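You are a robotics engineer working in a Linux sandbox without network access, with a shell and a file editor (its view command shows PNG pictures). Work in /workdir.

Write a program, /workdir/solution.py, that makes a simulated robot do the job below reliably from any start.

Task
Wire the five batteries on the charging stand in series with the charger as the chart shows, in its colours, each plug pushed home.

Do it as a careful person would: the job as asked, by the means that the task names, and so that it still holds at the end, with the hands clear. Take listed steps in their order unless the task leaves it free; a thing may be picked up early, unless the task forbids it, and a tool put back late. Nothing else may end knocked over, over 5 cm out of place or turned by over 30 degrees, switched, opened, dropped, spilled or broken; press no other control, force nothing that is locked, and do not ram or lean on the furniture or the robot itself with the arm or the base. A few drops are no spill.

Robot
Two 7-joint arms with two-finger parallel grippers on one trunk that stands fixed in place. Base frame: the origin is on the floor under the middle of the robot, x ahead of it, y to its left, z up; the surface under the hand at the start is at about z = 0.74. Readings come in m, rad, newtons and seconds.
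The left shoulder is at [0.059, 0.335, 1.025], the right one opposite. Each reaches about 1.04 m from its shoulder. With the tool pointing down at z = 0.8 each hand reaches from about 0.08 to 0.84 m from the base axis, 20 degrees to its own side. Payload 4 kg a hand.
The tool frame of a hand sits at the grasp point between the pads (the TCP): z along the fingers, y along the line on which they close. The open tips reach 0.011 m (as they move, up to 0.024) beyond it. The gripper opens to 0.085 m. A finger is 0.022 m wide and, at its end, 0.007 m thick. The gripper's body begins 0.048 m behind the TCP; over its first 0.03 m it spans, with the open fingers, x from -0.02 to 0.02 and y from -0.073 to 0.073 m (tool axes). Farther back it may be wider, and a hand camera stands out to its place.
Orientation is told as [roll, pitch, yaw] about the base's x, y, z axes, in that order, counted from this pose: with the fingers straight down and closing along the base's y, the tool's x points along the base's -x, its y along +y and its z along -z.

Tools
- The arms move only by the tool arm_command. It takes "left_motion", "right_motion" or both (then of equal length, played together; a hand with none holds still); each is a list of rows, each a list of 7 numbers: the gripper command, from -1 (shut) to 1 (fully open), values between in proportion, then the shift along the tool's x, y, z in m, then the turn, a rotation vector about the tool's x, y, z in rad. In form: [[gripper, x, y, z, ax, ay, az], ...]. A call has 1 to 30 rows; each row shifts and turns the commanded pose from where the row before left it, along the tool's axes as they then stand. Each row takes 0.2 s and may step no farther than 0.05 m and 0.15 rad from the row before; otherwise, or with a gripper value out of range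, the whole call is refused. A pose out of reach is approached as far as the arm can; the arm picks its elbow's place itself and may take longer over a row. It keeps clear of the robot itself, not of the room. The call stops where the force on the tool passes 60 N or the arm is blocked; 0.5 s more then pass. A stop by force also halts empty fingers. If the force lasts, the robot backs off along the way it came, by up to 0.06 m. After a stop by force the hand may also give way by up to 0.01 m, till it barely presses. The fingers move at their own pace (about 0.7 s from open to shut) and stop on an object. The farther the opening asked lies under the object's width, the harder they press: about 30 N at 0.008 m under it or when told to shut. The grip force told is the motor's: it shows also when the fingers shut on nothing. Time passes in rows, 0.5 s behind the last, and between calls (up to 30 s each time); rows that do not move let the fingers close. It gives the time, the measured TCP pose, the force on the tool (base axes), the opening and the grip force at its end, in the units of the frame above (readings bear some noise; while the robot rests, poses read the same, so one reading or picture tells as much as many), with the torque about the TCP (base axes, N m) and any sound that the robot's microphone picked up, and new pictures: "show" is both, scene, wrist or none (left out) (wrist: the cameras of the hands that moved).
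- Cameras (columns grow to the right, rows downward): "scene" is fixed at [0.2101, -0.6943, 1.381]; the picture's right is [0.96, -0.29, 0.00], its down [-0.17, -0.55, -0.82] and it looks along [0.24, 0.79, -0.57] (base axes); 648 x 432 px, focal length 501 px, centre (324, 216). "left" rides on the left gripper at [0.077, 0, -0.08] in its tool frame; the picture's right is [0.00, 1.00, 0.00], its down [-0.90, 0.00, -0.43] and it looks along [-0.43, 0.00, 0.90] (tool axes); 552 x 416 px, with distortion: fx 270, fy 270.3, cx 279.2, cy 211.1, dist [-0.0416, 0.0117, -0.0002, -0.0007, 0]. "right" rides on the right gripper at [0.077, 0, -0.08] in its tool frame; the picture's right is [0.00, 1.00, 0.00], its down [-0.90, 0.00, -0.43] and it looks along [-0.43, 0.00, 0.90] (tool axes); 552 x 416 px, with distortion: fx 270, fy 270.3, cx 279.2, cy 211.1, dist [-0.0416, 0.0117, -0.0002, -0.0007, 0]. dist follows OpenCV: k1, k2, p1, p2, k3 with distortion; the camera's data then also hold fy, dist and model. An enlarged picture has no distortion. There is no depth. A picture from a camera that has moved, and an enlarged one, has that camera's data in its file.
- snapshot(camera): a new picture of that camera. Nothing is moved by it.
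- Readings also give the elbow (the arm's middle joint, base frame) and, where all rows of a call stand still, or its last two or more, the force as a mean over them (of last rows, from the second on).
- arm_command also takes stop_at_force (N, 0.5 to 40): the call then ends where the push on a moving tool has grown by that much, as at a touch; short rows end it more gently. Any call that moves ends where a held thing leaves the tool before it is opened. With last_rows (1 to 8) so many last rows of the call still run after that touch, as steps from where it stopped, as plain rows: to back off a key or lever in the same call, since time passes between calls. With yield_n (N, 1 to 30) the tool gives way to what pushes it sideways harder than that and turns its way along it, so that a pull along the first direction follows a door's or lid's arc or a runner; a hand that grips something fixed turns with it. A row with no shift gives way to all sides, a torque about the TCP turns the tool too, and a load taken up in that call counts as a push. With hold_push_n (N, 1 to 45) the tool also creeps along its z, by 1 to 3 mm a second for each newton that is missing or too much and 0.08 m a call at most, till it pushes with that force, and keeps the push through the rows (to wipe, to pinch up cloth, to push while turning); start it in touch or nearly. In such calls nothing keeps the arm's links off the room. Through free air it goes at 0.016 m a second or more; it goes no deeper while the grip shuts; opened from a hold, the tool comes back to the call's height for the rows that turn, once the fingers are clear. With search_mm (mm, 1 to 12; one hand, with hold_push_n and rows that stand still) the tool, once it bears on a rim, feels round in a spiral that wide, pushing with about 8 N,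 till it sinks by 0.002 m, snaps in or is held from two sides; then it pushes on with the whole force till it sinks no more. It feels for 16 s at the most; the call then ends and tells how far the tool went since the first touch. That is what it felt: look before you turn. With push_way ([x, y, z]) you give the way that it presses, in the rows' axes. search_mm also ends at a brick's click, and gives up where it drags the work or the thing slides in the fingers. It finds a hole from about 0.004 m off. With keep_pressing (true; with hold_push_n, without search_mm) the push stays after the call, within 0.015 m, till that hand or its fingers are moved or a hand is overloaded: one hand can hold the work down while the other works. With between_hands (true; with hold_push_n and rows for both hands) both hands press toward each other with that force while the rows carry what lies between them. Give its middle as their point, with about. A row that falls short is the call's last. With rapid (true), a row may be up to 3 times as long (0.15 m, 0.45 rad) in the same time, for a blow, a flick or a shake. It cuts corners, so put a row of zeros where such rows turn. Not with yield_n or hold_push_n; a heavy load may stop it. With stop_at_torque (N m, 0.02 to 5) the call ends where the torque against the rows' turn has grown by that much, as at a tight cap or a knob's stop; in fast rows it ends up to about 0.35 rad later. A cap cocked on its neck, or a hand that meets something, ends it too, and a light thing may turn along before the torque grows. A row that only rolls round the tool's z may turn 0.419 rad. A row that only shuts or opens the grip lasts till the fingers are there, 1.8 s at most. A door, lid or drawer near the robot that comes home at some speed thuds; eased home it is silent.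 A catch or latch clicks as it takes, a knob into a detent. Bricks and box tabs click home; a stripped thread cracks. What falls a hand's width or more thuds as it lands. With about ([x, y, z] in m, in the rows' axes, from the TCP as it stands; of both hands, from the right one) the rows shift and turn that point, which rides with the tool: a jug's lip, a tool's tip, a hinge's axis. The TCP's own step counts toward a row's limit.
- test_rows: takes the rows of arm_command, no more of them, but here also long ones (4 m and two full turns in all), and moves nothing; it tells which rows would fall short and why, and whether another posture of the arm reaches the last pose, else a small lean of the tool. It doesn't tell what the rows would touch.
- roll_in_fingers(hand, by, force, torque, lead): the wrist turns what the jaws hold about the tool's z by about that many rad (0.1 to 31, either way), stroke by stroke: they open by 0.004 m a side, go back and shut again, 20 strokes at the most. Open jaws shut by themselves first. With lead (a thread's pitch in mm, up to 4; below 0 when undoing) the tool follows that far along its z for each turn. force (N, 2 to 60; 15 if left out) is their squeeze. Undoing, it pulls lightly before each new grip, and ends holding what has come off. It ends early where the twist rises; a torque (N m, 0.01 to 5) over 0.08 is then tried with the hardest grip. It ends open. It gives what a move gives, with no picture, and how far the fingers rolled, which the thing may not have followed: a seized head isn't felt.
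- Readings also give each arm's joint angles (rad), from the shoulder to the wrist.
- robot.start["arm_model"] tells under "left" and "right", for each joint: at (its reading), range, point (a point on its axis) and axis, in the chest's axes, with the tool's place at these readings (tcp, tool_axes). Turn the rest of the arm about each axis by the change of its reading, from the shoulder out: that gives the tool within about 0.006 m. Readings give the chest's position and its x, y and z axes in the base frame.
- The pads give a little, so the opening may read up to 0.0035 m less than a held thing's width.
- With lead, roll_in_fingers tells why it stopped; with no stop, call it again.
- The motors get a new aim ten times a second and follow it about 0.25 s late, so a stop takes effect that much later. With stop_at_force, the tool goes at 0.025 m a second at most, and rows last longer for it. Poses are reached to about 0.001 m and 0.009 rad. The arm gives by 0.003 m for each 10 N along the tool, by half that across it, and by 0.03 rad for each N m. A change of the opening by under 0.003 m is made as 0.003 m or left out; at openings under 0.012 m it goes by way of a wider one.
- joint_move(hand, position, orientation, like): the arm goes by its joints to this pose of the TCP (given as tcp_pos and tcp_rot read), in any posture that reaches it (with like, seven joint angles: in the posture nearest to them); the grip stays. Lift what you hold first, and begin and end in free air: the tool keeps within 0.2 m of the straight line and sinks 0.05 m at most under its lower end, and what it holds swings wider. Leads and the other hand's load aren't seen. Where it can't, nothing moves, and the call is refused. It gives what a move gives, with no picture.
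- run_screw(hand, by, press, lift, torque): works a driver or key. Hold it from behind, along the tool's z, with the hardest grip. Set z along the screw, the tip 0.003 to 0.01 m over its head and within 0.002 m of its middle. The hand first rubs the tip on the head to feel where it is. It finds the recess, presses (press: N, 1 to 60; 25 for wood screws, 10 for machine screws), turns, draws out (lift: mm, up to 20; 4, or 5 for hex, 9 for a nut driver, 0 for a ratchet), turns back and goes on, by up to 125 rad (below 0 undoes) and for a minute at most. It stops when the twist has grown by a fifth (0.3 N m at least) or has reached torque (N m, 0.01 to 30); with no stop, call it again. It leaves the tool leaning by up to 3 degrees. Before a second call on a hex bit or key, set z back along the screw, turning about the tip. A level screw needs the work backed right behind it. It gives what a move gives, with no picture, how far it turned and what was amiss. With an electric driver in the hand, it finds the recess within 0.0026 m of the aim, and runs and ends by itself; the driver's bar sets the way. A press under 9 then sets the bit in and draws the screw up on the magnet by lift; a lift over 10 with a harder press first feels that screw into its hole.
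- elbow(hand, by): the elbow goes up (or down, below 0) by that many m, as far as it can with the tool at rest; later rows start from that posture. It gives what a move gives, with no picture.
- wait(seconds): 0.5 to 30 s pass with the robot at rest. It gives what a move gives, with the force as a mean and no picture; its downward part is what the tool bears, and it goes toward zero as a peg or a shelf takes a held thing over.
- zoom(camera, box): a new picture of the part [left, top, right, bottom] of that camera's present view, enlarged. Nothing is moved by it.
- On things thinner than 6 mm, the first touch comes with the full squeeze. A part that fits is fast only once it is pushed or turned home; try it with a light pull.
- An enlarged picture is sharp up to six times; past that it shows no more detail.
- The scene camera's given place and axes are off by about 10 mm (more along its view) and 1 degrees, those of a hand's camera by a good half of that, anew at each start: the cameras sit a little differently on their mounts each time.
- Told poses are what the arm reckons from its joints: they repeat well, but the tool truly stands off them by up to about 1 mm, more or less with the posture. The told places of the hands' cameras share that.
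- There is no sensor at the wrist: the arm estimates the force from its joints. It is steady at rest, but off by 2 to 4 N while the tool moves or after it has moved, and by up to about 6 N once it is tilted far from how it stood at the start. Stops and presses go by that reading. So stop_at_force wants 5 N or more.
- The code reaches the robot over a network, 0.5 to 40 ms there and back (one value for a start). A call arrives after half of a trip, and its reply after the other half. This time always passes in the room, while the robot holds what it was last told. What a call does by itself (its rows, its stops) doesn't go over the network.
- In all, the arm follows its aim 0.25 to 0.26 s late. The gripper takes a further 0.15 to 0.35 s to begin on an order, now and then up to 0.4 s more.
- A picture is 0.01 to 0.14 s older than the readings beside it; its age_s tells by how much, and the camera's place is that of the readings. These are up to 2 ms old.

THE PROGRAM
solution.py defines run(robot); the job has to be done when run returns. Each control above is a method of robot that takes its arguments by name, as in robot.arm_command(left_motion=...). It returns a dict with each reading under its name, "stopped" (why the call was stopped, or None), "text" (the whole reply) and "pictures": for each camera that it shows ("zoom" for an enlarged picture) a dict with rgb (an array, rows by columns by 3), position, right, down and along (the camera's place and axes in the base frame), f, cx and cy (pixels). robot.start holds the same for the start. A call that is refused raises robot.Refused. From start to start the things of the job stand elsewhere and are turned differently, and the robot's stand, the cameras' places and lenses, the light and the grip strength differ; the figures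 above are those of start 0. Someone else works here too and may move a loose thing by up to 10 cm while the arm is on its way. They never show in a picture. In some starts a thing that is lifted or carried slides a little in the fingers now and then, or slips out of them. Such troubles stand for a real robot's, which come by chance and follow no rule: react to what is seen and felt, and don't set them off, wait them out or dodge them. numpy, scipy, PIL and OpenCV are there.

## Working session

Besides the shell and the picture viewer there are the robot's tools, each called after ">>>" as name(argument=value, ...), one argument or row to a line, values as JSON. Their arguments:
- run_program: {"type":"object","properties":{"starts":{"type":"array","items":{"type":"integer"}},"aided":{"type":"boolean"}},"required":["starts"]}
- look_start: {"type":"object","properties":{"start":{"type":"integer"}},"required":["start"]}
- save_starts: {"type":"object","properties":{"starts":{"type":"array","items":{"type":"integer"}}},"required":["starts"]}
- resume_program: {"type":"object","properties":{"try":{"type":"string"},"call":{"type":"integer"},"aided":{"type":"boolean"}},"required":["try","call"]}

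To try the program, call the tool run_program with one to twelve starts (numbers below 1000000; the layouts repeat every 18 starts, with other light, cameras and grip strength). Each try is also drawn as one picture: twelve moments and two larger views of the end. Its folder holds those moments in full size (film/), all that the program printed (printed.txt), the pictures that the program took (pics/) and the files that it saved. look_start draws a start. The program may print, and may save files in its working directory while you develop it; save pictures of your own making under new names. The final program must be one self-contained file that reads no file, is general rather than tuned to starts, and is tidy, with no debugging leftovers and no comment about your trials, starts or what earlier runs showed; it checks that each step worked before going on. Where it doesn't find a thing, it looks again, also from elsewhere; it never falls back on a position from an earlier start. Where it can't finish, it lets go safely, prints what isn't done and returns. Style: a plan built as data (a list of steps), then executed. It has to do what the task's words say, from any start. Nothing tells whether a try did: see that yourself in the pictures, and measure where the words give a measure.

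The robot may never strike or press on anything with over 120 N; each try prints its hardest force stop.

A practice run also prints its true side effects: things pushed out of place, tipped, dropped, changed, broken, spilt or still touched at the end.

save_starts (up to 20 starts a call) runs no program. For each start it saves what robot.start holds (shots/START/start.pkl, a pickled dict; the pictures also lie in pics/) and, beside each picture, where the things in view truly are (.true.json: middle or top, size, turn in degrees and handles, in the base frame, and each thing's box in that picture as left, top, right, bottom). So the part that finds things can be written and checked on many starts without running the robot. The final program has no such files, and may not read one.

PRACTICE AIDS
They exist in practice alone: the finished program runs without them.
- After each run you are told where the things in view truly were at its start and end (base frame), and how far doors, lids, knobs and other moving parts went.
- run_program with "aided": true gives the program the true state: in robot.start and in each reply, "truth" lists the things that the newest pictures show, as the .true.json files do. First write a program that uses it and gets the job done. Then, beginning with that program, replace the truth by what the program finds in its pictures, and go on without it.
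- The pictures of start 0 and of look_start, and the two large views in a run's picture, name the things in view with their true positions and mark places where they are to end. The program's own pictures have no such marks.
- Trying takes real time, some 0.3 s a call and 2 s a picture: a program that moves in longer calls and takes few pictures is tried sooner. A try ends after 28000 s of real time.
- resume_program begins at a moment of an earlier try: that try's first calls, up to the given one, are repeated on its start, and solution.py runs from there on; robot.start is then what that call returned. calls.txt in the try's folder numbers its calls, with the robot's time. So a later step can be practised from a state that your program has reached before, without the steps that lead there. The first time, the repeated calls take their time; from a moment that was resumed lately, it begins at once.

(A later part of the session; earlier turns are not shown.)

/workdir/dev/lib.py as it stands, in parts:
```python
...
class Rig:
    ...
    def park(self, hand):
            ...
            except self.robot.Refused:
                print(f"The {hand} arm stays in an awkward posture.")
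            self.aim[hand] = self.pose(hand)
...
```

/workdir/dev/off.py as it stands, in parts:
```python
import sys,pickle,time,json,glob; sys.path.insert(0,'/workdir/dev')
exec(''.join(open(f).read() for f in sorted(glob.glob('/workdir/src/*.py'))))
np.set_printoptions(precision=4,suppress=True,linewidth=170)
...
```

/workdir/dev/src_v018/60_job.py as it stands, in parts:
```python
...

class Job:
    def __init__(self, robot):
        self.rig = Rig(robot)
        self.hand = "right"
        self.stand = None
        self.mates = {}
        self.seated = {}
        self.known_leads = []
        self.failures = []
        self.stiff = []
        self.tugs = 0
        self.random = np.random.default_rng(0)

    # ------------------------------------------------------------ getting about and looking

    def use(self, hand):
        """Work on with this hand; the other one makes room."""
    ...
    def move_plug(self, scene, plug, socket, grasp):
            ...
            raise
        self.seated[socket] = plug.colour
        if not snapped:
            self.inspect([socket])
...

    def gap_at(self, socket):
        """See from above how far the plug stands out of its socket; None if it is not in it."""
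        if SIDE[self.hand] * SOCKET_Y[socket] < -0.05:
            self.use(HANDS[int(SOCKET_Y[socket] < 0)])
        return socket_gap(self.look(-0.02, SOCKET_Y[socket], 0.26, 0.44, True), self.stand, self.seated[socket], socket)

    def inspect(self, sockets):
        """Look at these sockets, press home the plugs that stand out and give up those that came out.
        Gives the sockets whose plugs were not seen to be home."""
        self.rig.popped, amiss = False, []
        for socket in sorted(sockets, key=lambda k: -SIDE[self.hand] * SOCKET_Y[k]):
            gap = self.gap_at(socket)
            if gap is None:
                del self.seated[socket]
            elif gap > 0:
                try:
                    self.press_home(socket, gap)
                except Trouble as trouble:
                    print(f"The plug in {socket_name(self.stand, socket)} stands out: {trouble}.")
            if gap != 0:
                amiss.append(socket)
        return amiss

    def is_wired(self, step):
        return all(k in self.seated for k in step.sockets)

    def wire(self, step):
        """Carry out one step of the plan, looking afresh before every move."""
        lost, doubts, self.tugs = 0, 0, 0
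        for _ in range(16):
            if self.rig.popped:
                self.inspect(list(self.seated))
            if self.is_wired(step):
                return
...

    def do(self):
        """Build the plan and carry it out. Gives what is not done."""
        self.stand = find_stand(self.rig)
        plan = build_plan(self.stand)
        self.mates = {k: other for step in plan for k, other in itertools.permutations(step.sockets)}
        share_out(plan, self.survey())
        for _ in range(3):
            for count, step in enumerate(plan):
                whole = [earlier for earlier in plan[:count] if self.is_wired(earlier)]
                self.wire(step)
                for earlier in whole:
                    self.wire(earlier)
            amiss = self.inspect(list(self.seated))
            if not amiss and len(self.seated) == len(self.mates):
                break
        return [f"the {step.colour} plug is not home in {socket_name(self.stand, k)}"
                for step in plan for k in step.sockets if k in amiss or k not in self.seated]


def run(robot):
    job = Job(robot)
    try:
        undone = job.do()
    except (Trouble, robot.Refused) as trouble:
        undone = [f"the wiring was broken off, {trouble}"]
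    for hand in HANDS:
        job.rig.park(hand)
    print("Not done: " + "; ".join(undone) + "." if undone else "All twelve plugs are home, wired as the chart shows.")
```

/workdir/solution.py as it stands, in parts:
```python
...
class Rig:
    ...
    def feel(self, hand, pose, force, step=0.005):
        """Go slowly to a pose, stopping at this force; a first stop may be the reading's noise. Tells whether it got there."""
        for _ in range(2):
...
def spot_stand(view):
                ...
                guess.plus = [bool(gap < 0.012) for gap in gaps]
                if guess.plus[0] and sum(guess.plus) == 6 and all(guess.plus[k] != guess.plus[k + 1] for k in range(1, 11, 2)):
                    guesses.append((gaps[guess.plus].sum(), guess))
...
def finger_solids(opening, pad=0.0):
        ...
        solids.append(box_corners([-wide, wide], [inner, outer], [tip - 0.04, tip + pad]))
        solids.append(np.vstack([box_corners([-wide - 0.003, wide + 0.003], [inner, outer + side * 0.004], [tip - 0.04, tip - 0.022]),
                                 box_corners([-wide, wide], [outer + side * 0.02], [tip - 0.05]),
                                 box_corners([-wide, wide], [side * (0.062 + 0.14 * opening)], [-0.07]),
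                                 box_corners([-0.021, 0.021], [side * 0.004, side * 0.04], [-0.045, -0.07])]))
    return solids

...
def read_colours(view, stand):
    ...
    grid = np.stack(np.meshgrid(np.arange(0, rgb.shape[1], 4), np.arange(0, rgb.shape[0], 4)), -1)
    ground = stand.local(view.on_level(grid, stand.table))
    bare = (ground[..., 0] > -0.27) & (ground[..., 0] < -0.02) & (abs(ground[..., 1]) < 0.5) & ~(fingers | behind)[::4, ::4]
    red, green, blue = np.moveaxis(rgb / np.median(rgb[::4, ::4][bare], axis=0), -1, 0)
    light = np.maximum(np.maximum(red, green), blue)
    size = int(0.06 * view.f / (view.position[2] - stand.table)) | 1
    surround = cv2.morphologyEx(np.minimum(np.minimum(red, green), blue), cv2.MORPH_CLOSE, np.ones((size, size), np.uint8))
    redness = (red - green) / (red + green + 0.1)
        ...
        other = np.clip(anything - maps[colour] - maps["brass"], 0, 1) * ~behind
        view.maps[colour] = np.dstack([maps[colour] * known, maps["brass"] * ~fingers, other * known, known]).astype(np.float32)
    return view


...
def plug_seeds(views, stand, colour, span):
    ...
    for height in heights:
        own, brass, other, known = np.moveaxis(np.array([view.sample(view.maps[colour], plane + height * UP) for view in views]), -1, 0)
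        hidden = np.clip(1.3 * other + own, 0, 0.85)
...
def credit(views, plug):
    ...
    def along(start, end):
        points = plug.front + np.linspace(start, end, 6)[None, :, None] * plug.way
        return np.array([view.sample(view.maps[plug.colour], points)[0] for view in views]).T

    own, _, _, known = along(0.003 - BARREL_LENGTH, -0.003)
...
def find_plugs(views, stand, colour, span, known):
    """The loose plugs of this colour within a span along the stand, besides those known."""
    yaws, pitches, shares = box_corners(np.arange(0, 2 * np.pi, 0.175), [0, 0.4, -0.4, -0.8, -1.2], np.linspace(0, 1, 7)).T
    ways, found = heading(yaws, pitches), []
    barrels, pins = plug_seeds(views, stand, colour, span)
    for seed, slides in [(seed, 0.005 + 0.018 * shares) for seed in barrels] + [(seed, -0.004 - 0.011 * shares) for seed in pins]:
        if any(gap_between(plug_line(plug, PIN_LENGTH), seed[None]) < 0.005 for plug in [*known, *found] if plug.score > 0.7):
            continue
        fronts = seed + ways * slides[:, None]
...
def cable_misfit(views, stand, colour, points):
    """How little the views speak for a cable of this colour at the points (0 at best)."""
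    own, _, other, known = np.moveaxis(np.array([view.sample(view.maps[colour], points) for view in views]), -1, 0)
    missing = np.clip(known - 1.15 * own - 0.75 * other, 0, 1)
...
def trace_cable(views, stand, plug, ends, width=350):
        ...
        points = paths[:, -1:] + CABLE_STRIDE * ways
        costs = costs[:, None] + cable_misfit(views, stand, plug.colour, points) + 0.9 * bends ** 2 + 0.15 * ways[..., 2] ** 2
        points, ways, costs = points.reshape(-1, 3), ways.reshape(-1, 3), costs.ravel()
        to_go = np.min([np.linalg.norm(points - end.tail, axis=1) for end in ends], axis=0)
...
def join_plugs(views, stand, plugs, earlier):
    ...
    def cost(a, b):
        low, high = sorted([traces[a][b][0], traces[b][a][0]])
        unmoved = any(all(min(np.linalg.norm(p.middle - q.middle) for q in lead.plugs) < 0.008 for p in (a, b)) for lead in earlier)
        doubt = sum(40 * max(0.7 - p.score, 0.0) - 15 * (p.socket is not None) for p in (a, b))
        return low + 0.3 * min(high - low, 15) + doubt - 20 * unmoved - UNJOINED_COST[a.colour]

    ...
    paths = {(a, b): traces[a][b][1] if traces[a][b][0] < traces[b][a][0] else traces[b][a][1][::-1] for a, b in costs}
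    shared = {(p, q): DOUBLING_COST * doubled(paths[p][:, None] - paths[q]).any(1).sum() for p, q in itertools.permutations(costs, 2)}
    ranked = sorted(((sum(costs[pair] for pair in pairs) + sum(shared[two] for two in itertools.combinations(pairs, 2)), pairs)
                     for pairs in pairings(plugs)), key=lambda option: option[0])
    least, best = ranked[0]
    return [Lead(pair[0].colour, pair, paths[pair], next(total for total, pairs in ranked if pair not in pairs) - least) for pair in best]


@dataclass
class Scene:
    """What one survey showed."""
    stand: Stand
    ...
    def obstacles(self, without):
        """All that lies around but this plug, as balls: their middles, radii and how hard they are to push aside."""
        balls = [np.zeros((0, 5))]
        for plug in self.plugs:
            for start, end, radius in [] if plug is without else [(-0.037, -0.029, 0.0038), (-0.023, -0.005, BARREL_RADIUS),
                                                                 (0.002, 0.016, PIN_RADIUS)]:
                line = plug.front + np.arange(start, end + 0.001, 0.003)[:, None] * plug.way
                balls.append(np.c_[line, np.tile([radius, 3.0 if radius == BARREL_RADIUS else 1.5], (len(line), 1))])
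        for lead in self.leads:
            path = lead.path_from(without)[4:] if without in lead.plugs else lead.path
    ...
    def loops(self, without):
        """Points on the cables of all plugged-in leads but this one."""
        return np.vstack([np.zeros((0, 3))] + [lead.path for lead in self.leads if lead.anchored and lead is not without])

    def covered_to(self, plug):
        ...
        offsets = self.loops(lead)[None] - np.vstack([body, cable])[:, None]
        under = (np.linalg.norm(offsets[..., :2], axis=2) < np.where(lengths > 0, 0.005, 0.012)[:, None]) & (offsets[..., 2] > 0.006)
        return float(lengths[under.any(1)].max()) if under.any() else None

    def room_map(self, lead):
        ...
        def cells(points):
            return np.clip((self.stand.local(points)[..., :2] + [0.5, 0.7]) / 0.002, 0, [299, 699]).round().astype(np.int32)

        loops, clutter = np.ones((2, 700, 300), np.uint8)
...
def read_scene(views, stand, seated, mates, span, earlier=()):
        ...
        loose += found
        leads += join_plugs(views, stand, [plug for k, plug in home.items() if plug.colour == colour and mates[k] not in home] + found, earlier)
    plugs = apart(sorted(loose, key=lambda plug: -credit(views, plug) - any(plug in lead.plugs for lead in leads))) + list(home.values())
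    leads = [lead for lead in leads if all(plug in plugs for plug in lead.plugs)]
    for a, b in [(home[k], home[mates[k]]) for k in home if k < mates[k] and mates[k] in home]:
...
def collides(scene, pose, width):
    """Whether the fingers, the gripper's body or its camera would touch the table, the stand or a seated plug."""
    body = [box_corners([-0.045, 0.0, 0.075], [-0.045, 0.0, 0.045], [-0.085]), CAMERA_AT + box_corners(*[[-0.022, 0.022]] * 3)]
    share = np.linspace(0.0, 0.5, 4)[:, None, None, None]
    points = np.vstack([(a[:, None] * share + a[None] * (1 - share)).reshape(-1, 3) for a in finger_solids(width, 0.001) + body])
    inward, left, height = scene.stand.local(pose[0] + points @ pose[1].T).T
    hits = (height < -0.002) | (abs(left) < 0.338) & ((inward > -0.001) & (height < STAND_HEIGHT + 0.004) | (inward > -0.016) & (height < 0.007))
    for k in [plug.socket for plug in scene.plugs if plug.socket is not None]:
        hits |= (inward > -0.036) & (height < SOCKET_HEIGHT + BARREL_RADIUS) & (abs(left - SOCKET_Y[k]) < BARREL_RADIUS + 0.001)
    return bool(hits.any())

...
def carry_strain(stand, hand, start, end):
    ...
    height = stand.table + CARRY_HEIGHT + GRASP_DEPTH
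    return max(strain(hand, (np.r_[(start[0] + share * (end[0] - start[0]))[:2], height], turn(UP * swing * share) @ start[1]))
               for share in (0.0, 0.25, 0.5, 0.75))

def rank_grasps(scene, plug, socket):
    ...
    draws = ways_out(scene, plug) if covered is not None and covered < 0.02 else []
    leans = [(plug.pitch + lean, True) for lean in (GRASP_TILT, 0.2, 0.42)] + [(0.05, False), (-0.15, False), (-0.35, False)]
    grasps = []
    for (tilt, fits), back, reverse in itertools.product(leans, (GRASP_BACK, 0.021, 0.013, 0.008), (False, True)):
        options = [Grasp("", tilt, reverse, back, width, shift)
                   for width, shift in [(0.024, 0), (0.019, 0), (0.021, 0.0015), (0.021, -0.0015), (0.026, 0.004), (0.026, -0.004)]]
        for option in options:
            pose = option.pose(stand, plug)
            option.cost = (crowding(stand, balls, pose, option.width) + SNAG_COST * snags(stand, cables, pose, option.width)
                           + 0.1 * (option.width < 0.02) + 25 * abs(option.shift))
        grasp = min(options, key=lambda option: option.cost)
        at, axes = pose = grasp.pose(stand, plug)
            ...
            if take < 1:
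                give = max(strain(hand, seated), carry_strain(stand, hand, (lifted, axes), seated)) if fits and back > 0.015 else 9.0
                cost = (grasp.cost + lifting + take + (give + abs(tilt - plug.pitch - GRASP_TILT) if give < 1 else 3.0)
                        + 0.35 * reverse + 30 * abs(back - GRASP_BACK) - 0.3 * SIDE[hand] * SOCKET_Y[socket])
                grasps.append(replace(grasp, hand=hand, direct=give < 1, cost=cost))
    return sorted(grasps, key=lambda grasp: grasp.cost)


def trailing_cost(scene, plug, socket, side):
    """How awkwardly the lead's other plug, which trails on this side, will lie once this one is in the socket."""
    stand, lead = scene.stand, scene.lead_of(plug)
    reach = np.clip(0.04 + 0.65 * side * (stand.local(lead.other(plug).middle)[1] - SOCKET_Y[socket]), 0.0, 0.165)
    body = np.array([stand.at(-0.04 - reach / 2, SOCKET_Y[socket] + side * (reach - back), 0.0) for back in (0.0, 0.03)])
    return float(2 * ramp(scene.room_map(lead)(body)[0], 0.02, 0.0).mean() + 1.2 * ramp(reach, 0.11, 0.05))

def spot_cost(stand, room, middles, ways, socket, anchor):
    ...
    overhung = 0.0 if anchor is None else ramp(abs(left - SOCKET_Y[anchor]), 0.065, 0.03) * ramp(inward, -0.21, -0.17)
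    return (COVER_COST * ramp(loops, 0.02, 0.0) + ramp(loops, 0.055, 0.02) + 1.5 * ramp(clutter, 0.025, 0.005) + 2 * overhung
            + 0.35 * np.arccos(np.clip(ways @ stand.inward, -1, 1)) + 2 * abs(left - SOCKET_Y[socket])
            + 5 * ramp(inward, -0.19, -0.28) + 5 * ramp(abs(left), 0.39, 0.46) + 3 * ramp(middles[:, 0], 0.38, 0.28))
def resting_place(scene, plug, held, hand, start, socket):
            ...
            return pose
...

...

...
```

```bash
cd /workdir; cp solution.py /tmp/before.py; cat > /tmp/wrap.py <<'EOF'
import glob
files={p:open(p).read() for p in glob.glob('/workdir/src/*.py')}
def R(a,b):
    hits=[p for p,s in files.items() if a in s]
    assert len(hits)==1 and files[hits[0]].count(a)==1,(a,hits)
    files[hits[0]]=files[hits[0]].replace(a,b)
R('''        """Go slowly to a pose, stopping at this force; a first stop may be the reading's noise. Tells whether it got there."""''',
'''        """Go slowly to a pose and tell whether it got there. A first stop at this force may be the reading's noise."""''')
R('''                if guess.plus[0] and sum(guess.plus) == 6 and all(guess.plus[k] != guess.plus[k + 1] for k in range(1, 11, 2)):''',
'''                paired = all(guess.plus[k] != guess.plus[k + 1] for k in range(1, 11, 2))
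                if paired and guess.plus[0] and not guess.plus[11]:''')
R('''        solids.append(np.vstack([box_corners([-wide - 0.003, wide + 0.003], [inner, outer + side * 0.004], [tip - 0.04, tip - 0.022]),
                                 box_corners([-wide, wide], [outer + side * 0.02], [tip - 0.05]),
                                 box_corners([-wide, wide], [side * (0.062 + 0.14 * opening)], [-0.07]),
                                 box_corners([-0.021, 0.021], [side * 0.004, side * 0.04], [-0.045, -0.07])]))''',
'''        solids.append(np.vstack([
            box_corners([-wide - 0.003, wide + 0.003], [inner, outer + side * 0.004], [tip - 0.04, tip - 0.022]),
            box_corners([-wide, wide], [outer + side * 0.02], [tip - 0.05]),
            box_corners([-wide, wide], [side * (0.062 + 0.14 * opening)], [-0.07]),
            box_corners([-0.021, 0.021], [side * 0.004, side * 0.04], [-0.045, -0.07])]))''')
R('''    ground = stand.local(view.on_level(grid, stand.table))
    bare = (ground[..., 0] > -0.27) & (ground[..., 0] < -0.02) & (abs(ground[..., 1]) < 0.5) & ~(fingers | behind)[::4, ::4]
''','''    inward, left, _ = np.moveaxis(stand.local(view.on_level(grid, stand.table)), -1, 0)
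    bare = (inward > -0.27) & (inward < -0.02) & (abs(left) < 0.5) & ~(fingers | behind)[::4, ::4]
''')
R('''    light = np.maximum(np.maximum(red, green), blue)
''','''    light, grey = np.maximum.reduce([red, green, blue]), np.minimum.reduce([red, green, blue])
''')
R('''cv2.morphologyEx(np.minimum(np.minimum(red, green), blue), cv2.MORPH_CLOSE''','''cv2.morphologyEx(grey, cv2.MORPH_CLOSE''')
R('''        view.maps[colour] = np.dstack([maps[colour] * known, maps["brass"] * ~fingers, other * known, known]).astype(np.float32)
    return view
''','''        layers = [maps[colour] * known, maps["brass"] * ~fingers, other * known, known]
        view.maps[colour] = np.dstack(layers).astype(np.float32)
    return view


def sample_maps(views, colour, points):
    """For each view and point: how much it is of this colour, brass or another lead, and whether that is known."""
    return np.moveaxis(np.array([view.sample(view.maps[colour], points) for view in views]), -1, 0)
''')
R('''np.moveaxis(np.array([view.sample(view.maps[colour], plane + height * UP) for view in views]), -1, 0)''','''sample_maps(views, colour, plane + height * UP)''')
R('''    own, _, other, known = np.moveaxis(np.array([view.sample(view.maps[colour], points) for view in views]), -1, 0)''','''    own, _, other, known = sample_maps(views, colour, points)''')
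R('''        points = plug.front + np.linspace(start, end, 6)[None, :, None] * plug.way
        return np.array([view.sample(view.maps[plug.colour], points)[0] for view in views]).T
''','''        return sample_maps(views, plug.colour, plug.front + np.linspace(start, end, 6)[None, :, None] * plug.way)
''')
R('''    yaws, pitches, shares = box_corners(np.arange(0, 2 * np.pi, 0.175), [0, 0.4, -0.4, -0.8, -1.2], np.linspace(0, 1, 7)).T
''','''    yaws, pitches, shares = box_corners(np.arange(0, 2 * np.pi, 0.175), [0, 0.4, -0.4, -0.8, -1.2],
                                        np.linspace(0, 1, 7)).T
''')
R('''    for seed, slides in [(seed, 0.005 + 0.018 * shares) for seed in barrels] + [(seed, -0.004 - 0.011 * shares) for seed in pins]:
        if any(gap_between(plug_line(plug, PIN_LENGTH), seed[None]) < 0.005 for plug in [*known, *found] if plug.score > 0.7):
''','''    seeds = [(seed, 0.005 + 0.018 * shares) for seed in barrels] + [(seed, -0.004 - 0.011 * shares) for seed in pins]
    for seed, slides in seeds:
        sure = [plug for plug in [*known, *found] if plug.score > 0.7]
        if any(gap_between(plug_line(plug, PIN_LENGTH), seed[None]) < 0.005 for plug in sure):
''')
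R('''        costs = costs[:, None] + cable_misfit(views, stand, plug.colour, points) + 0.9 * bends ** 2 + 0.15 * ways[..., 2] ** 2
''','''        misfits = cable_misfit(views, stand, plug.colour, points)
        costs = costs[:, None] + misfits + 0.9 * bends ** 2 + 0.15 * ways[..., 2] ** 2
''')
R('''        unmoved = any(all(min(np.linalg.norm(p.middle - q.middle) for q in lead.plugs) < 0.008 for p in (a, b)) for lead in earlier)
''','''        unmoved = any(all(min(np.linalg.norm(p.middle - q.middle) for q in lead.plugs) < 0.008 for p in (a, b))
                      for lead in earlier)
''')
R('''    shared = {(p, q): DOUBLING_COST * doubled(paths[p][:, None] - paths[q]).any(1).sum() for p, q in itertools.permutations(costs, 2)}
    ranked = sorted(((sum(costs[pair] for pair in pairs) + sum(shared[two] for two in itertools.combinations(pairs, 2)), pairs)
                     for pairs in pairings(plugs)), key=lambda option: option[0])
    least, best = ranked[0]
    return [Lead(pair[0].colour, pair, paths[pair], next(total for total, pairs in ranked if pair not in pairs) - least) for pair in best]
''','''    shared = {(p, q): DOUBLING_COST * doubled(paths[p][:, None] - paths[q]).any(1).sum()
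              for p, q in itertools.permutations(costs, 2)}

    def total(pairs):
        return sum(costs[pair] for pair in pairs) + sum(shared[two] for two in itertools.combinations(pairs, 2))

    best, *others = sorted(pairings(plugs), key=total)
    margins = [total(next(pairs for pairs in others if pair not in pairs)) - total(best) for pair in best]
    return [Lead(pair[0].colour, pair, paths[pair], margin) for pair, margin in zip(best, margins)]
''')
R('''        balls = [np.zeros((0, 5))]
        for plug in self.plugs:
            for start, end, radius in [] if plug is without else [(-0.037, -0.029, 0.0038), (-0.023, -0.005, BARREL_RADIUS),
                                                                 (0.002, 0.016, PIN_RADIUS)]:
                line = plug.front + np.arange(start, end + 0.001, 0.003)[:, None] * plug.way
                balls.append(np.c_[line, np.tile([radius, 3.0 if radius == BARREL_RADIUS else 1.5], (len(line), 1))])
''','''        balls = [np.zeros((0, 5))]
        parts = [(-0.037, -0.029, 0.0038, 1.5), (-0.023, -0.005, BARREL_RADIUS, 3.0), (0.002, 0.016, PIN_RADIUS, 1.5)]
        for plug, (start, end, radius, hardness) in itertools.product(self.plugs, parts):
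            if plug is not without:
                line = plug.front + np.arange(start, end + 0.001, 0.003)[:, None] * plug.way
                balls.append(np.c_[line, np.tile([radius, hardness], (len(line), 1))])
''')
R('''        return np.vstack([np.zeros((0, 3))] + [lead.path for lead in self.leads if lead.anchored and lead is not without])
''','''        paths = [lead.path for lead in self.leads if lead.anchored and lead is not without]
        return np.vstack([np.zeros((0, 3)), *paths])
''')
R('''        under = (np.linalg.norm(offsets[..., :2], axis=2) < np.where(lengths > 0, 0.005, 0.012)[:, None]) & (offsets[..., 2] > 0.006)
        return float(lengths[under.any(1)].max()) if under.any() else None
''','''        near = np.linalg.norm(offsets[..., :2], axis=2) < np.where(lengths > 0, 0.005, 0.012)[:, None]
        under = (near & (offsets[..., 2] > 0.006)).any(1)
        return float(lengths[under].max()) if under.any() else None
''')
R('''            return np.clip((self.stand.local(points)[..., :2] + [0.5, 0.7]) / 0.002, 0, [299, 699]).round().astype(np.int32)
''','''            places = (self.stand.local(points)[..., :2] + [0.5, 0.7]) / 0.002
            return np.clip(places, 0, [299, 699]).round().astype(np.int32)
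''')
R('''        leads += join_plugs(views, stand, [plug for k, plug in home.items() if plug.colour == colour and mates[k] not in home] + found, earlier)
    plugs = apart(sorted(loose, key=lambda plug: -credit(views, plug) - any(plug in lead.plugs for lead in leads))) + list(home.values())
''','''        singles = [plug for k, plug in home.items() if plug.colour == colour and mates[k] not in home]
        leads += join_plugs(views, stand, singles + found, earlier)
    loose.sort(key=lambda plug: -credit(views, plug) - any(plug in lead.plugs for lead in leads))
    plugs = apart(loose) + list(home.values())
''')
R('''    body = [box_corners([-0.045, 0.0, 0.075], [-0.045, 0.0, 0.045], [-0.085]), CAMERA_AT + box_corners(*[[-0.022, 0.022]] * 3)]
    share = np.linspace(0.0, 0.5, 4)[:, None, None, None]
    points = np.vstack([(a[:, None] * share + a[None] * (1 - share)).reshape(-1, 3) for a in finger_solids(width, 0.001) + body])
''','''    solids = finger_solids(width, 0.001) + [box_corners([-0.045, 0.0, 0.075], [-0.045, 0.0, 0.045], [-0.085]),
                                            CAMERA_AT + box_corners(*[[-0.022, 0.022]] * 3)]
    share = np.linspace(0.0, 0.5, 4)[:, None, None, None]
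    points = np.vstack([(solid[:, None] * share + solid[None] * (1 - share)).reshape(-1, 3) for solid in solids])
''')
R('''    hits = (height < -0.002) | (abs(left) < 0.338) & ((inward > -0.001) & (height < STAND_HEIGHT + 0.004) | (inward > -0.016) & (height < 0.007))
    for k in [plug.socket for plug in scene.plugs if plug.socket is not None]:
        hits |= (inward > -0.036) & (height < SOCKET_HEIGHT + BARREL_RADIUS) & (abs(left - SOCKET_Y[k]) < BARREL_RADIUS + 0.001)
''','''    face, foot = (inward > -0.001) & (height < STAND_HEIGHT + 0.004), (inward > -0.016) & (height < 0.007)
    hits = (height < -0.002) | (abs(left) < 0.338) & (face | foot)
    among_plugs = (inward > -0.036) & (height < SOCKET_HEIGHT + BARREL_RADIUS)
    for k in [plug.socket for plug in scene.plugs if plug.socket is not None]:
        hits |= among_plugs & (abs(left - SOCKET_Y[k]) < BARREL_RADIUS + 0.001)
''')
R('''    return max(strain(hand, (np.r_[(start[0] + share * (end[0] - start[0]))[:2], height], turn(UP * swing * share) @ start[1]))
''','''    shift = (end[0] - start[0])[:2]
    return max(strain(hand, (np.r_[start[0][:2] + share * shift, height], turn(UP * swing * share) @ start[1]))
''')
R('''    leans = [(plug.pitch + lean, True) for lean in (GRASP_TILT, 0.2, 0.42)] + [(0.05, False), (-0.15, False), (-0.35, False)]
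''','''    leans = [(plug.pitch + lean, True) for lean in (GRASP_TILT, 0.2, 0.42)]
    leans += [(tilt, False) for tilt in (0.05, -0.15, -0.35)]
    gapes = [(0.024, 0), (0.019, 0), (0.021, 0.0015), (0.021, -0.0015), (0.026, 0.004), (0.026, -0.004)]
''')
R('''        options = [Grasp("", tilt, reverse, back, width, shift)
                   for width, shift in [(0.024, 0), (0.019, 0), (0.021, 0.0015), (0.021, -0.0015), (0.026, 0.004), (0.026, -0.004)]]
''','''        options = [Grasp("", tilt, reverse, back, width, shift) for width, shift in gapes]
''')
R('''            option.cost = (crowding(stand, balls, pose, option.width) + SNAG_COST * snags(stand, cables, pose, option.width)
                           + 0.1 * (option.width < 0.02) + 25 * abs(option.shift))
''','''            option.cost = (crowding(stand, balls, pose, option.width) + 0.1 * (option.width < 0.02)
                           + 25 * abs(option.shift) + SNAG_COST * snags(stand, cables, pose, option.width))
''')
R('''                give = max(strain(hand, seated), carry_strain(stand, hand, (lifted, axes), seated)) if fits and back > 0.015 else 9.0
                cost = (grasp.cost + lifting + take + (give + abs(tilt - plug.pitch - GRASP_TILT) if give < 1 else 3.0)
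                        + 0.35 * reverse + 30 * abs(back - GRASP_BACK) - 0.3 * SIDE[hand] * SOCKET_Y[socket])
                grasps.append(replace(grasp, hand=hand, direct=give < 1, cost=cost))
''','''                give = max(strain(hand, seated), carry_strain(stand, hand, (lifted, axes), seated))
                direct = fits and back > 0.015 and give < 1
                cost = (grasp.cost + lifting + take + (give + abs(tilt - plug.pitch - GRASP_TILT) if direct else 3.0)
                        + 0.35 * reverse + 30 * abs(back - GRASP_BACK) - 0.3 * SIDE[hand] * SOCKET_Y[socket])
                grasps.append(replace(grasp, hand=hand, direct=direct, cost=cost))
''')
R('''    body = np.array([stand.at(-0.04 - reach / 2, SOCKET_Y[socket] + side * (reach - back), 0.0) for back in (0.0, 0.03)])
''','''    body = np.array([stand.at(-0.04 - reach / 2, SOCKET_Y[socket] + side * (reach - back), 0) for back in (0, 0.03)])
''')
R('''    return (COVER_COST * ramp(loops, 0.02, 0.0) + ramp(loops, 0.055, 0.02) + 1.5 * ramp(clutter, 0.025, 0.005) + 2 * overhung
            + 0.35 * np.arccos(''','''    return (COVER_COST * ramp(loops, 0.02, 0.0) + ramp(loops, 0.055, 0.02) + 1.5 * ramp(clutter, 0.025, 0.005)
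            + 2 * overhung + 0.35 * np.arccos(''')
R('''    grid = box_corners(np.arange(-0.22, -0.07, 0.02), SOCKET_Y[socket] + np.arange(-0.3, 0.31, 0.02), (0, 0.6, -0.6, 1.3, -1.3))
''','''    grid = box_corners(np.arange(-0.22, -0.07, 0.02), SOCKET_Y[socket] + np.arange(-0.3, 0.31, 0.02),
                       (0, 0.6, -0.6, 1.3, -1.3))
''')
R('''        lowest = min(lowest_tip((at, axes)), (laid.front + PIN_LENGTH * laid.way)[2] - PIN_RADIUS, laid.tail[2] - PIN_RADIUS)
        pose = at + UP * max(stand.table + 0.001 - lowest, 0.0), axes
        if max(strain(hand, pose), carry_strain(stand, hand, start, pose) - 0.2) < 0.7 and not collides(scene, pose, 0.03):
            return pose
''','''        lowest = min(lowest_tip((at, axes)), min((laid.front + PIN_LENGTH * laid.way)[2], laid.tail[2]) - PIN_RADIUS)
        pose = at + UP * max(stand.table + 0.001 - lowest, 0.0), axes
        within_reach = strain(hand, pose) < 0.7 and carry_strain(stand, hand, start, pose) < 0.9
        if within_reach and not collides(scene, pose, 0.03):
            return pose
''')
R('''    stand, lead = scene.stand, scene.lead_of(plug)
    path, room, covered, around = lead.path_from(plug), scene.room_map(lead), scene.covered_to(plug), scene.obstacles(None)
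''','''    stand, lead, covered, around = scene.stand, scene.lead_of(plug), scene.covered_to(plug), scene.obstacles(None)
    path, room, anchor = lead.path_from(plug), scene.room_map(lead), lead.other(plug).socket
''')
R('''        costs = (3 * behind + 2 * np.linalg.norm(pulls, axis=1) + 3 * ramp(room(pinch + shares * pulls)[0], 0.02, 0.005).mean(0)
                 + 10 * ramp(stand.local(ends)[:, 0], -0.30, -0.36) + COVER_COST * (covered is not None and behind < covered + 0.012))
''','''        costs = (3 * behind + 2 * np.linalg.norm(pulls, axis=1) + 10 * ramp(stand.local(ends)[:, 0], -0.30, -0.36)
                 + 3 * ramp(room(pinch + shares * pulls)[0], 0.02, 0.005).mean(0)
                 + COVER_COST * (covered is not None and behind < covered + 0.012))
''')
R('''unit((middles - ends) * [1, 1, 0]), socket, lead.other(plug).socket)''','''unit((middles - ends) * [1, 1, 0]), socket, anchor)''')
R('''            first += (2 * crowding(stand, balls, pose, Tug.width) + abs(tilt) * (3 if pinch[2] < stand.table + 0.01 else 0.5)
                      + 2 * abs(spot.way[2]) + 0.1 * reverse + SNAG_COST / 2 * snags(stand, rest, pose, Tug.width))
''','''            first += (2 * crowding(stand, balls, pose, Tug.width) + SNAG_COST / 2 * snags(stand, rest, pose, Tug.width)
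                      + abs(tilt) * (3 if pinch[2] < stand.table + 0.01 else 0.5) + 2 * abs(spot.way[2]) + 0.1 * reverse)
''')
R('''LEANS = [(0.0, 0.0)] * 2 + [(radius * np.sin(angle), radius * np.cos(angle)) for radius, count in [(0.025, 6), (0.05, 10), (0.078, 14)]
''','''LEANS = [(0.0, 0.0)] * 2 + [(radius * np.sin(angle), radius * np.cos(angle))
                            for radius, count in [(0.025, 6), (0.05, 10), (0.078, 14)]
''')
R('''        for give in sorted(np.arange(-0.4, 0.61, 0.05), key=abs):
            axes = tool_axes(tilt + give * (0.4 if give < 0 else 1), stand.yaw + SIDE[hand] * 0.15 * (not reverse), reverse)
''','''        yaw = stand.yaw + SIDE[hand] * 0.15 * (not reverse)
        for give in sorted(np.arange(-0.4, 0.61, 0.05), key=abs):
            axes = tool_axes(tilt + give * (0.4 if give < 0 else 1), yaw, reverse)
''')
R('''    def views_around(self, left, wide, vary):
''','''    def views_around(self, left, wide, vary):
        """Three views of the table around this place along the stand, beginning on the side where the hand is."""
''')
R('''        places = np.array([(-0.15, left + wide, 0.34, -0.25), (-0.27, left, 0.33, -0.08), (-0.15, left - wide, 0.34, -0.25)])
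        places[:, :2] += vary * self.random.uniform(-1, 1, (3, 2))
        return [self.look(*place) for place in places[::1 if self.stand.local(self.rig.aim[self.hand][0])[1] > left else -1]]
''','''        wide *= 1 if self.stand.local(self.rig.aim[self.hand][0])[1] > left else -1
        places = np.array([(-0.15, wide, 0.34, -0.25), (-0.27, 0.0, 0.33, -0.08), (-0.15, -wide, 0.34, -0.25)])
        places[:, :2] += [0.0, left] + vary * self.random.uniform(-1, 1, (3, 2))
        return [self.look(*place) for place in places]
''')
R('''            return self.read([view for side in sides for view in self.views_around(side * 0.19, 0.13, vary)], (-0.55, 0.55))
''','''            views = [view for side in sides for view in self.views_around(side * 0.19, 0.13, vary)]
            return self.read(views, (-0.55, 0.55))
''')
R('''        views = [self.look(inward + a, left + b, 0.26, tilt) for a, b, tilt in [(-0.07, 0.07, -0.05), (0.0, -0.05, -0.35)]]
''','''        views = [self.look(inward - 0.07, left + 0.07, 0.26, -0.05), self.look(inward, left - 0.05, 0.26, -0.35)]
''')
R('''            return plug_scores([view], plug.colour, fronts, ways, 0.0014) - 8 * np.linalg.norm(trials[:, :2] - plug.middle[:2], axis=1)
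''','''            shifts = np.linalg.norm(trials[:, :2] - plug.middle[:2], axis=1)
            return plug_scores([view], plug.colour, fronts, ways, 0.0014) - 8 * shifts
''')
R('''                options.append((plug, socket, 25 * abs(left - step.near) + 1.5 * beneath + trailing_cost(scene, plug, socket, side)))
''','''                cost = 25 * abs(left - step.near) + 1.5 * beneath + trailing_cost(scene, plug, socket, side)
                options.append((plug, socket, cost))
''')
R('''            return sum(0.7 + 0.7 * (old.hand == grasp.hand) + 1.4 * (abs(old.tilt - grasp.tilt) < 0.05) + 0.7 * (old.back == grasp.back)
                       for place, old in self.failures if np.linalg.norm(plug.front - place) < 0.015)
''','''            return sum(0.7 * (1 + (old.hand == grasp.hand) + (old.back == grasp.back))
                       + 1.4 * (abs(old.tilt - grasp.tilt) < 0.05)
                       for place, old in self.failures if np.linalg.norm(plug.front - place) < 0.015)
''')
R('''                ways += [(tug.cost + 1.0 + self.tugs * self.random.uniform(0.3, 0.9), tug) for tug in rank_tugs(scene, plug, socket)]
''','''                ways += [(tug.cost + 1.0 + self.tugs * self.random.uniform(0.3, 0.9), tug)
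                         for tug in rank_tugs(scene, plug, socket)]
''')
R('''            if self.depth(held, hole) - before < 0.0004 and missing @ stand.inward < 6 or np.linalg.norm(at - rig.pose(hand)[0]) > 0.03:
''','''            stuck = self.depth(held, hole) - before < 0.0004 and missing @ stand.inward < 6
            if stuck or np.linalg.norm(at - rig.pose(hand)[0]) > 0.03:
''')
R('''        snapped = entered and self.push(held, hole, float(np.clip(0.72 * rig.reading[hand + "_grasp_force"], 19, 23)), idle)
''','''        force = float(np.clip(0.72 * rig.reading[hand + "_grasp_force"], 19, 23))
        snapped = entered and self.push(held, hole, force, idle)
''')
for p,s in files.items(): open(p,'w').write(s)
EOF
python3 /tmp/wrap.py && dev/build.sh && awk 'length>120{print FILENAME":"FNR": "length": "$0}' src/*.py
```

```text
src/50_grasp.py:244: 121:                       + abs(tilt) * (3 if pinch[2] < stand.table + 0.01 else 0.5) + 2 * abs(spot.way[2]) + 0.1 * reverse)
```

```bash
cd /workdir; cat > /tmp/e2.py <<'EOF'
exec(open('/tmp/wrap.py').read().split("R('''")[0])
R('''                      + abs(tilt) * (3 if pinch[2] < stand.table + 0.01 else 0.5) + 2 * abs(spot.way[2]) + 0.1 * reverse)
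''','''                      + abs(tilt) * (3 if pinch[2] < stand.table + 0.01 else 0.5) + 2 * abs(spot.way[2])
                      + 0.1 * reverse)
''')
s=files['/workdir/src/60_job.py']
a=s.index("    def gap_at(self, socket):"); b=s.index("    def is_wired(self, step):")
s=s[:a]+'''    def gap_at(self, socket):
        """See from above how far the plug stands out of its socket; None if it is not in it.

        Unless it is plainly home, two more views from the sides have their say.
        """
        if SIDE[self.hand] * SOCKET_Y[socket] < -0.05:
            self.use(HANDS[int(SOCKET_Y[socket] < 0)])
        gaps = []
        for aside in (0.0, 0.04, -0.04):
            view = self.look(-0.02, SOCKET_Y[socket] + aside, 0.26, 0.44, reverse=True)
            gaps.append(socket_gap(view, self.stand, self.seated[socket], socket))
            if gaps == [0.0]:
                return 0.0
        seen = [gap for gap in gaps if gap is not None]
        return float(np.median(seen)) if len(seen) > 1 else None

    def inspect(self, sockets):
        """Look at these sockets, press home the plugs that stand out and give up those that came out."""
        self.rig.popped = False
        for socket in sorted(sockets, key=lambda k: -SIDE[self.hand] * SOCKET_Y[k]):
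            gap = self.gap_at(socket)
            for _ in range(2):
                if gap:
                    try:
                        self.press_home(socket, gap)
                    except Trouble as trouble:
                        print(f"The plug in {socket_name(self.stand, socket)} stands out: {trouble}.")
                    gap = self.gap_at(socket)
            self.home[socket] = gap == 0
            if gap is None:
                del self.seated[socket]

'''+s[b:]
a=s.index("    def do(self):")
s=s[:a]+'''    def do(self):
        """Build the plan and carry it out; a finished step that comes undone is made good before going on."""
        self.stand = find_stand(self.rig)
        self.plan = build_plan(self.stand)
        self.mates = {k: other for step in self.plan for k, other in itertools.permutations(step.sockets)}
        share_out(self.plan, self.survey())
        for _ in range(3):
            for count, step in enumerate(self.plan):
                finished = [earlier for earlier in self.plan[:count] if self.is_wired(earlier)]
                for due in [step] + finished:
                    self.wire(due)
            self.inspect(list(self.seated))
            if not self.undone() and not self.rig.popped:
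                return

    def undone(self):
        if not self.plan:
            return ["no lead is plugged in"]
        return [f"no {step.colour} plug is home in {socket_name(self.stand, k)}"
                for step in self.plan for k in step.sockets if not self.home.get(k)]


def run(robot):
    job = Job(robot)
    try:
        job.do()
    except (Trouble, robot.Refused) as trouble:
        print(f"The work is broken off: {trouble}.")
    for hand in HANDS:
        job.rig.park(hand)
    undone = "; ".join(job.undone())
    print(f"Not done: {undone}." if undone else "All twelve plugs are home, wired as the chart shows.")
'''
files['/workdir/src/60_job.py']=s
R('''class Job:
    def __init__(self, robot):
        self.rig = Rig(robot)
        self.hand = "right"
        self.stand = None
        self.mates = {}
        self.seated = {}
        self.known_leads = []
        self.failures = []
        self.stiff = []
        self.tugs = 0
''','''class Job:
    """Carries out the plan with one hand at a time."""

    def __init__(self, robot):
        self.rig = Rig(robot)
        self.hand = "right"
        self.stand = None
        self.plan = []
        self.mates = {}         # for each socket, the one it is to be joined to
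        self.seated = {}        # for each filled socket, the colour of its plug
        self.home = {}          # for each socket, whether its plug was last heard or seen to be home
        self.known_leads = []   # the loose leads whose two ends were clearly seen to belong together
        self.failures = []      # the places and grasps of the moves that did not work out
        self.stiff = []         # the sockets in which a plug did not snap home
        self.tugs = 0           # in the present step
''')
R('''        self.seated[socket] = plug.colour
''','''        self.seated[socket], self.home[socket] = plug.colour, snapped
''')
R('''print(f"The {hand} arm stays in an awkward posture.")''','''print(f"The {hand} arm cannot be unwound from here.")''')
for p,s in files.items(): open(p,'w').write(s)
EOF
python3 /tmp/e2.py; cat > dev/t3.py <<'EOF'
# ---- fault injection
FR=np.random.default_rng(int(time.time()*1e3)%2**31)
_take,_insert,_push,_carry=Job.take,Job.insert,Job.push,Job.carry
FLAG={}
def take(s,plug,grasp):
    if FR.random()<0.06:
        P('PRINT inject moved'); plug=Plug(plug.colour,plug.front+heading(FR.uniform(0,6.28))*FR.uniform(0.006,0.04),plug.way,plug.score)
    held=_take(s,plug,grasp)
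    if FR.random()<0.25:
        d=FR.uniform(-1,1,3)*[0.005,0,0.003]; a=FR.uniform(-0.12,0.12)
        P('PRINT inject slide',d,round(a,3))
        c=held.front-0.017*held.way; R=turn([0,a,0]); held=Plug(held.colour,c+d+R@(held.front-c),R@held.way,held.score)
    return held
def insert(s,held,socket):
    u=FR.random(); FLAG.clear()
    if u<0.07: FLAG['slip']=1
    elif u<0.13: FLAG['soft']=1; s.stiff.append(socket)
    elif u<0.19: FLAG['pop']=1
    return _insert(s,held,socket)
def carry(s,pose):
    if FLAG.pop('slip',0):
        P('PRINT inject slip'); rig,h=s.rig,s.hand; at,ax=rig.aim[h]; f=FR.uniform(0,0.8)
        rig.move(h,(np.r_[(at+f*(pose[0]-at))[:2]-[0.02*f,0],at[2]],ax),step=0.02); rig.move(h,width=0.026); rig.move(h,width=0.0)
    return _carry(s,pose)
def push(s,held,hole,force,idle):
    if FLAG.pop('soft',0): P('PRINT inject soft'); s.rig.move(s.hand,s.rig.pose(s.hand),pressing=True); return False
    r=_push(s,held,hole,force,idle)
    if FLAG.pop('pop',0):
        d=FR.choice([0.012,0.04]); P('PRINT inject pop',d); at,ax=s.rig.aim[s.hand]; s.rig.move(s.hand,(at-d*s.stand.inward,ax),step=0.005)
    return r
Job.take,Job.insert,Job.push,Job.carry=take,insert,push,carry
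EOF
dev/build.sh t2; python3 dev/o13.py 018_start32 1 5 10 22 23 2>&1 | cut -c1-170; dev/build.sh t3; awk 'length>120' src/*.py
```

```text
018_start32 1 OLD MOVE 1.0s blu(0.551,0.071,0.747 y26 p-3 s0.88) -> 6 left cov None  0.0000 rev 0 dir 1 cost 0.01 
    NEW 1.8s [0.5514 0.0708] 6 left cov None MOVE tilt 0.23 back 0.017 rev 0 dir 1 None cost 0.01
018_start32 5 OLD TUG 1.8s blu(0.609,0.050,0.747 y25 p0 s0.80) -> 5 left cov 0.02 pinch [0.5263 0.0081 0.7651] pull [-0.0919 -0.0919  0.    ] yaw 0.56 cost 1.27
    NEW 3.5s [0.6088 0.0505] 5 left cov 0.02 TUG [0.5263 0.0081 0.7651] [-0.0651 -0.1571] cost 3.22
018_start32 10 OLD TUG 2.6s blu(0.482,-0.039,0.748 y-64 p0 s0.73) -> 5 right cov None pinch [0.4536 0.0173 0.7651] pull [-0.0153 -0.037   0.    ] yaw 4.19 cost 0.98
    NEW 2.8s [ 0.4816 -0.0389] 5 left cov None TUG [0.4536 0.0173 0.7651] [-0.0268  0.0647] cost 1.81
018_start32 22 OLD MOVE 3.0s bla(0.515,-0.153,0.747 y5 p0 s0.77) -> 11 right cov 0.0  -0.0015 rev 0 dir 1 cost 0.45 DRAW [-0.0249 -0.0023]
    NEW 2.6s [ 0.5148 -0.1532] 11 right cov 0.0 MOVE tilt 0.30 back 0.017 rev 0 dir 1 [-0.0249 -0.0023  0.    ] cost 0.45
018_start32 23 OLD TUG 2.0s bla(0.506,-0.104,0.747 y77 p0 s0.72) -> 9 right cov 0.0 pinch [ 0.4907 -0.1748  0.7651] pull [-0.0383 -0.0924  0.    ] yaw 1.82 cost 1.18
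    NEW 2.4s [ 0.5056 -0.104 ] 9 right cov 0.0 TUG [ 0.4907 -0.1748  0.7651] [-0.0707 -0.0707] cost 2.03
```

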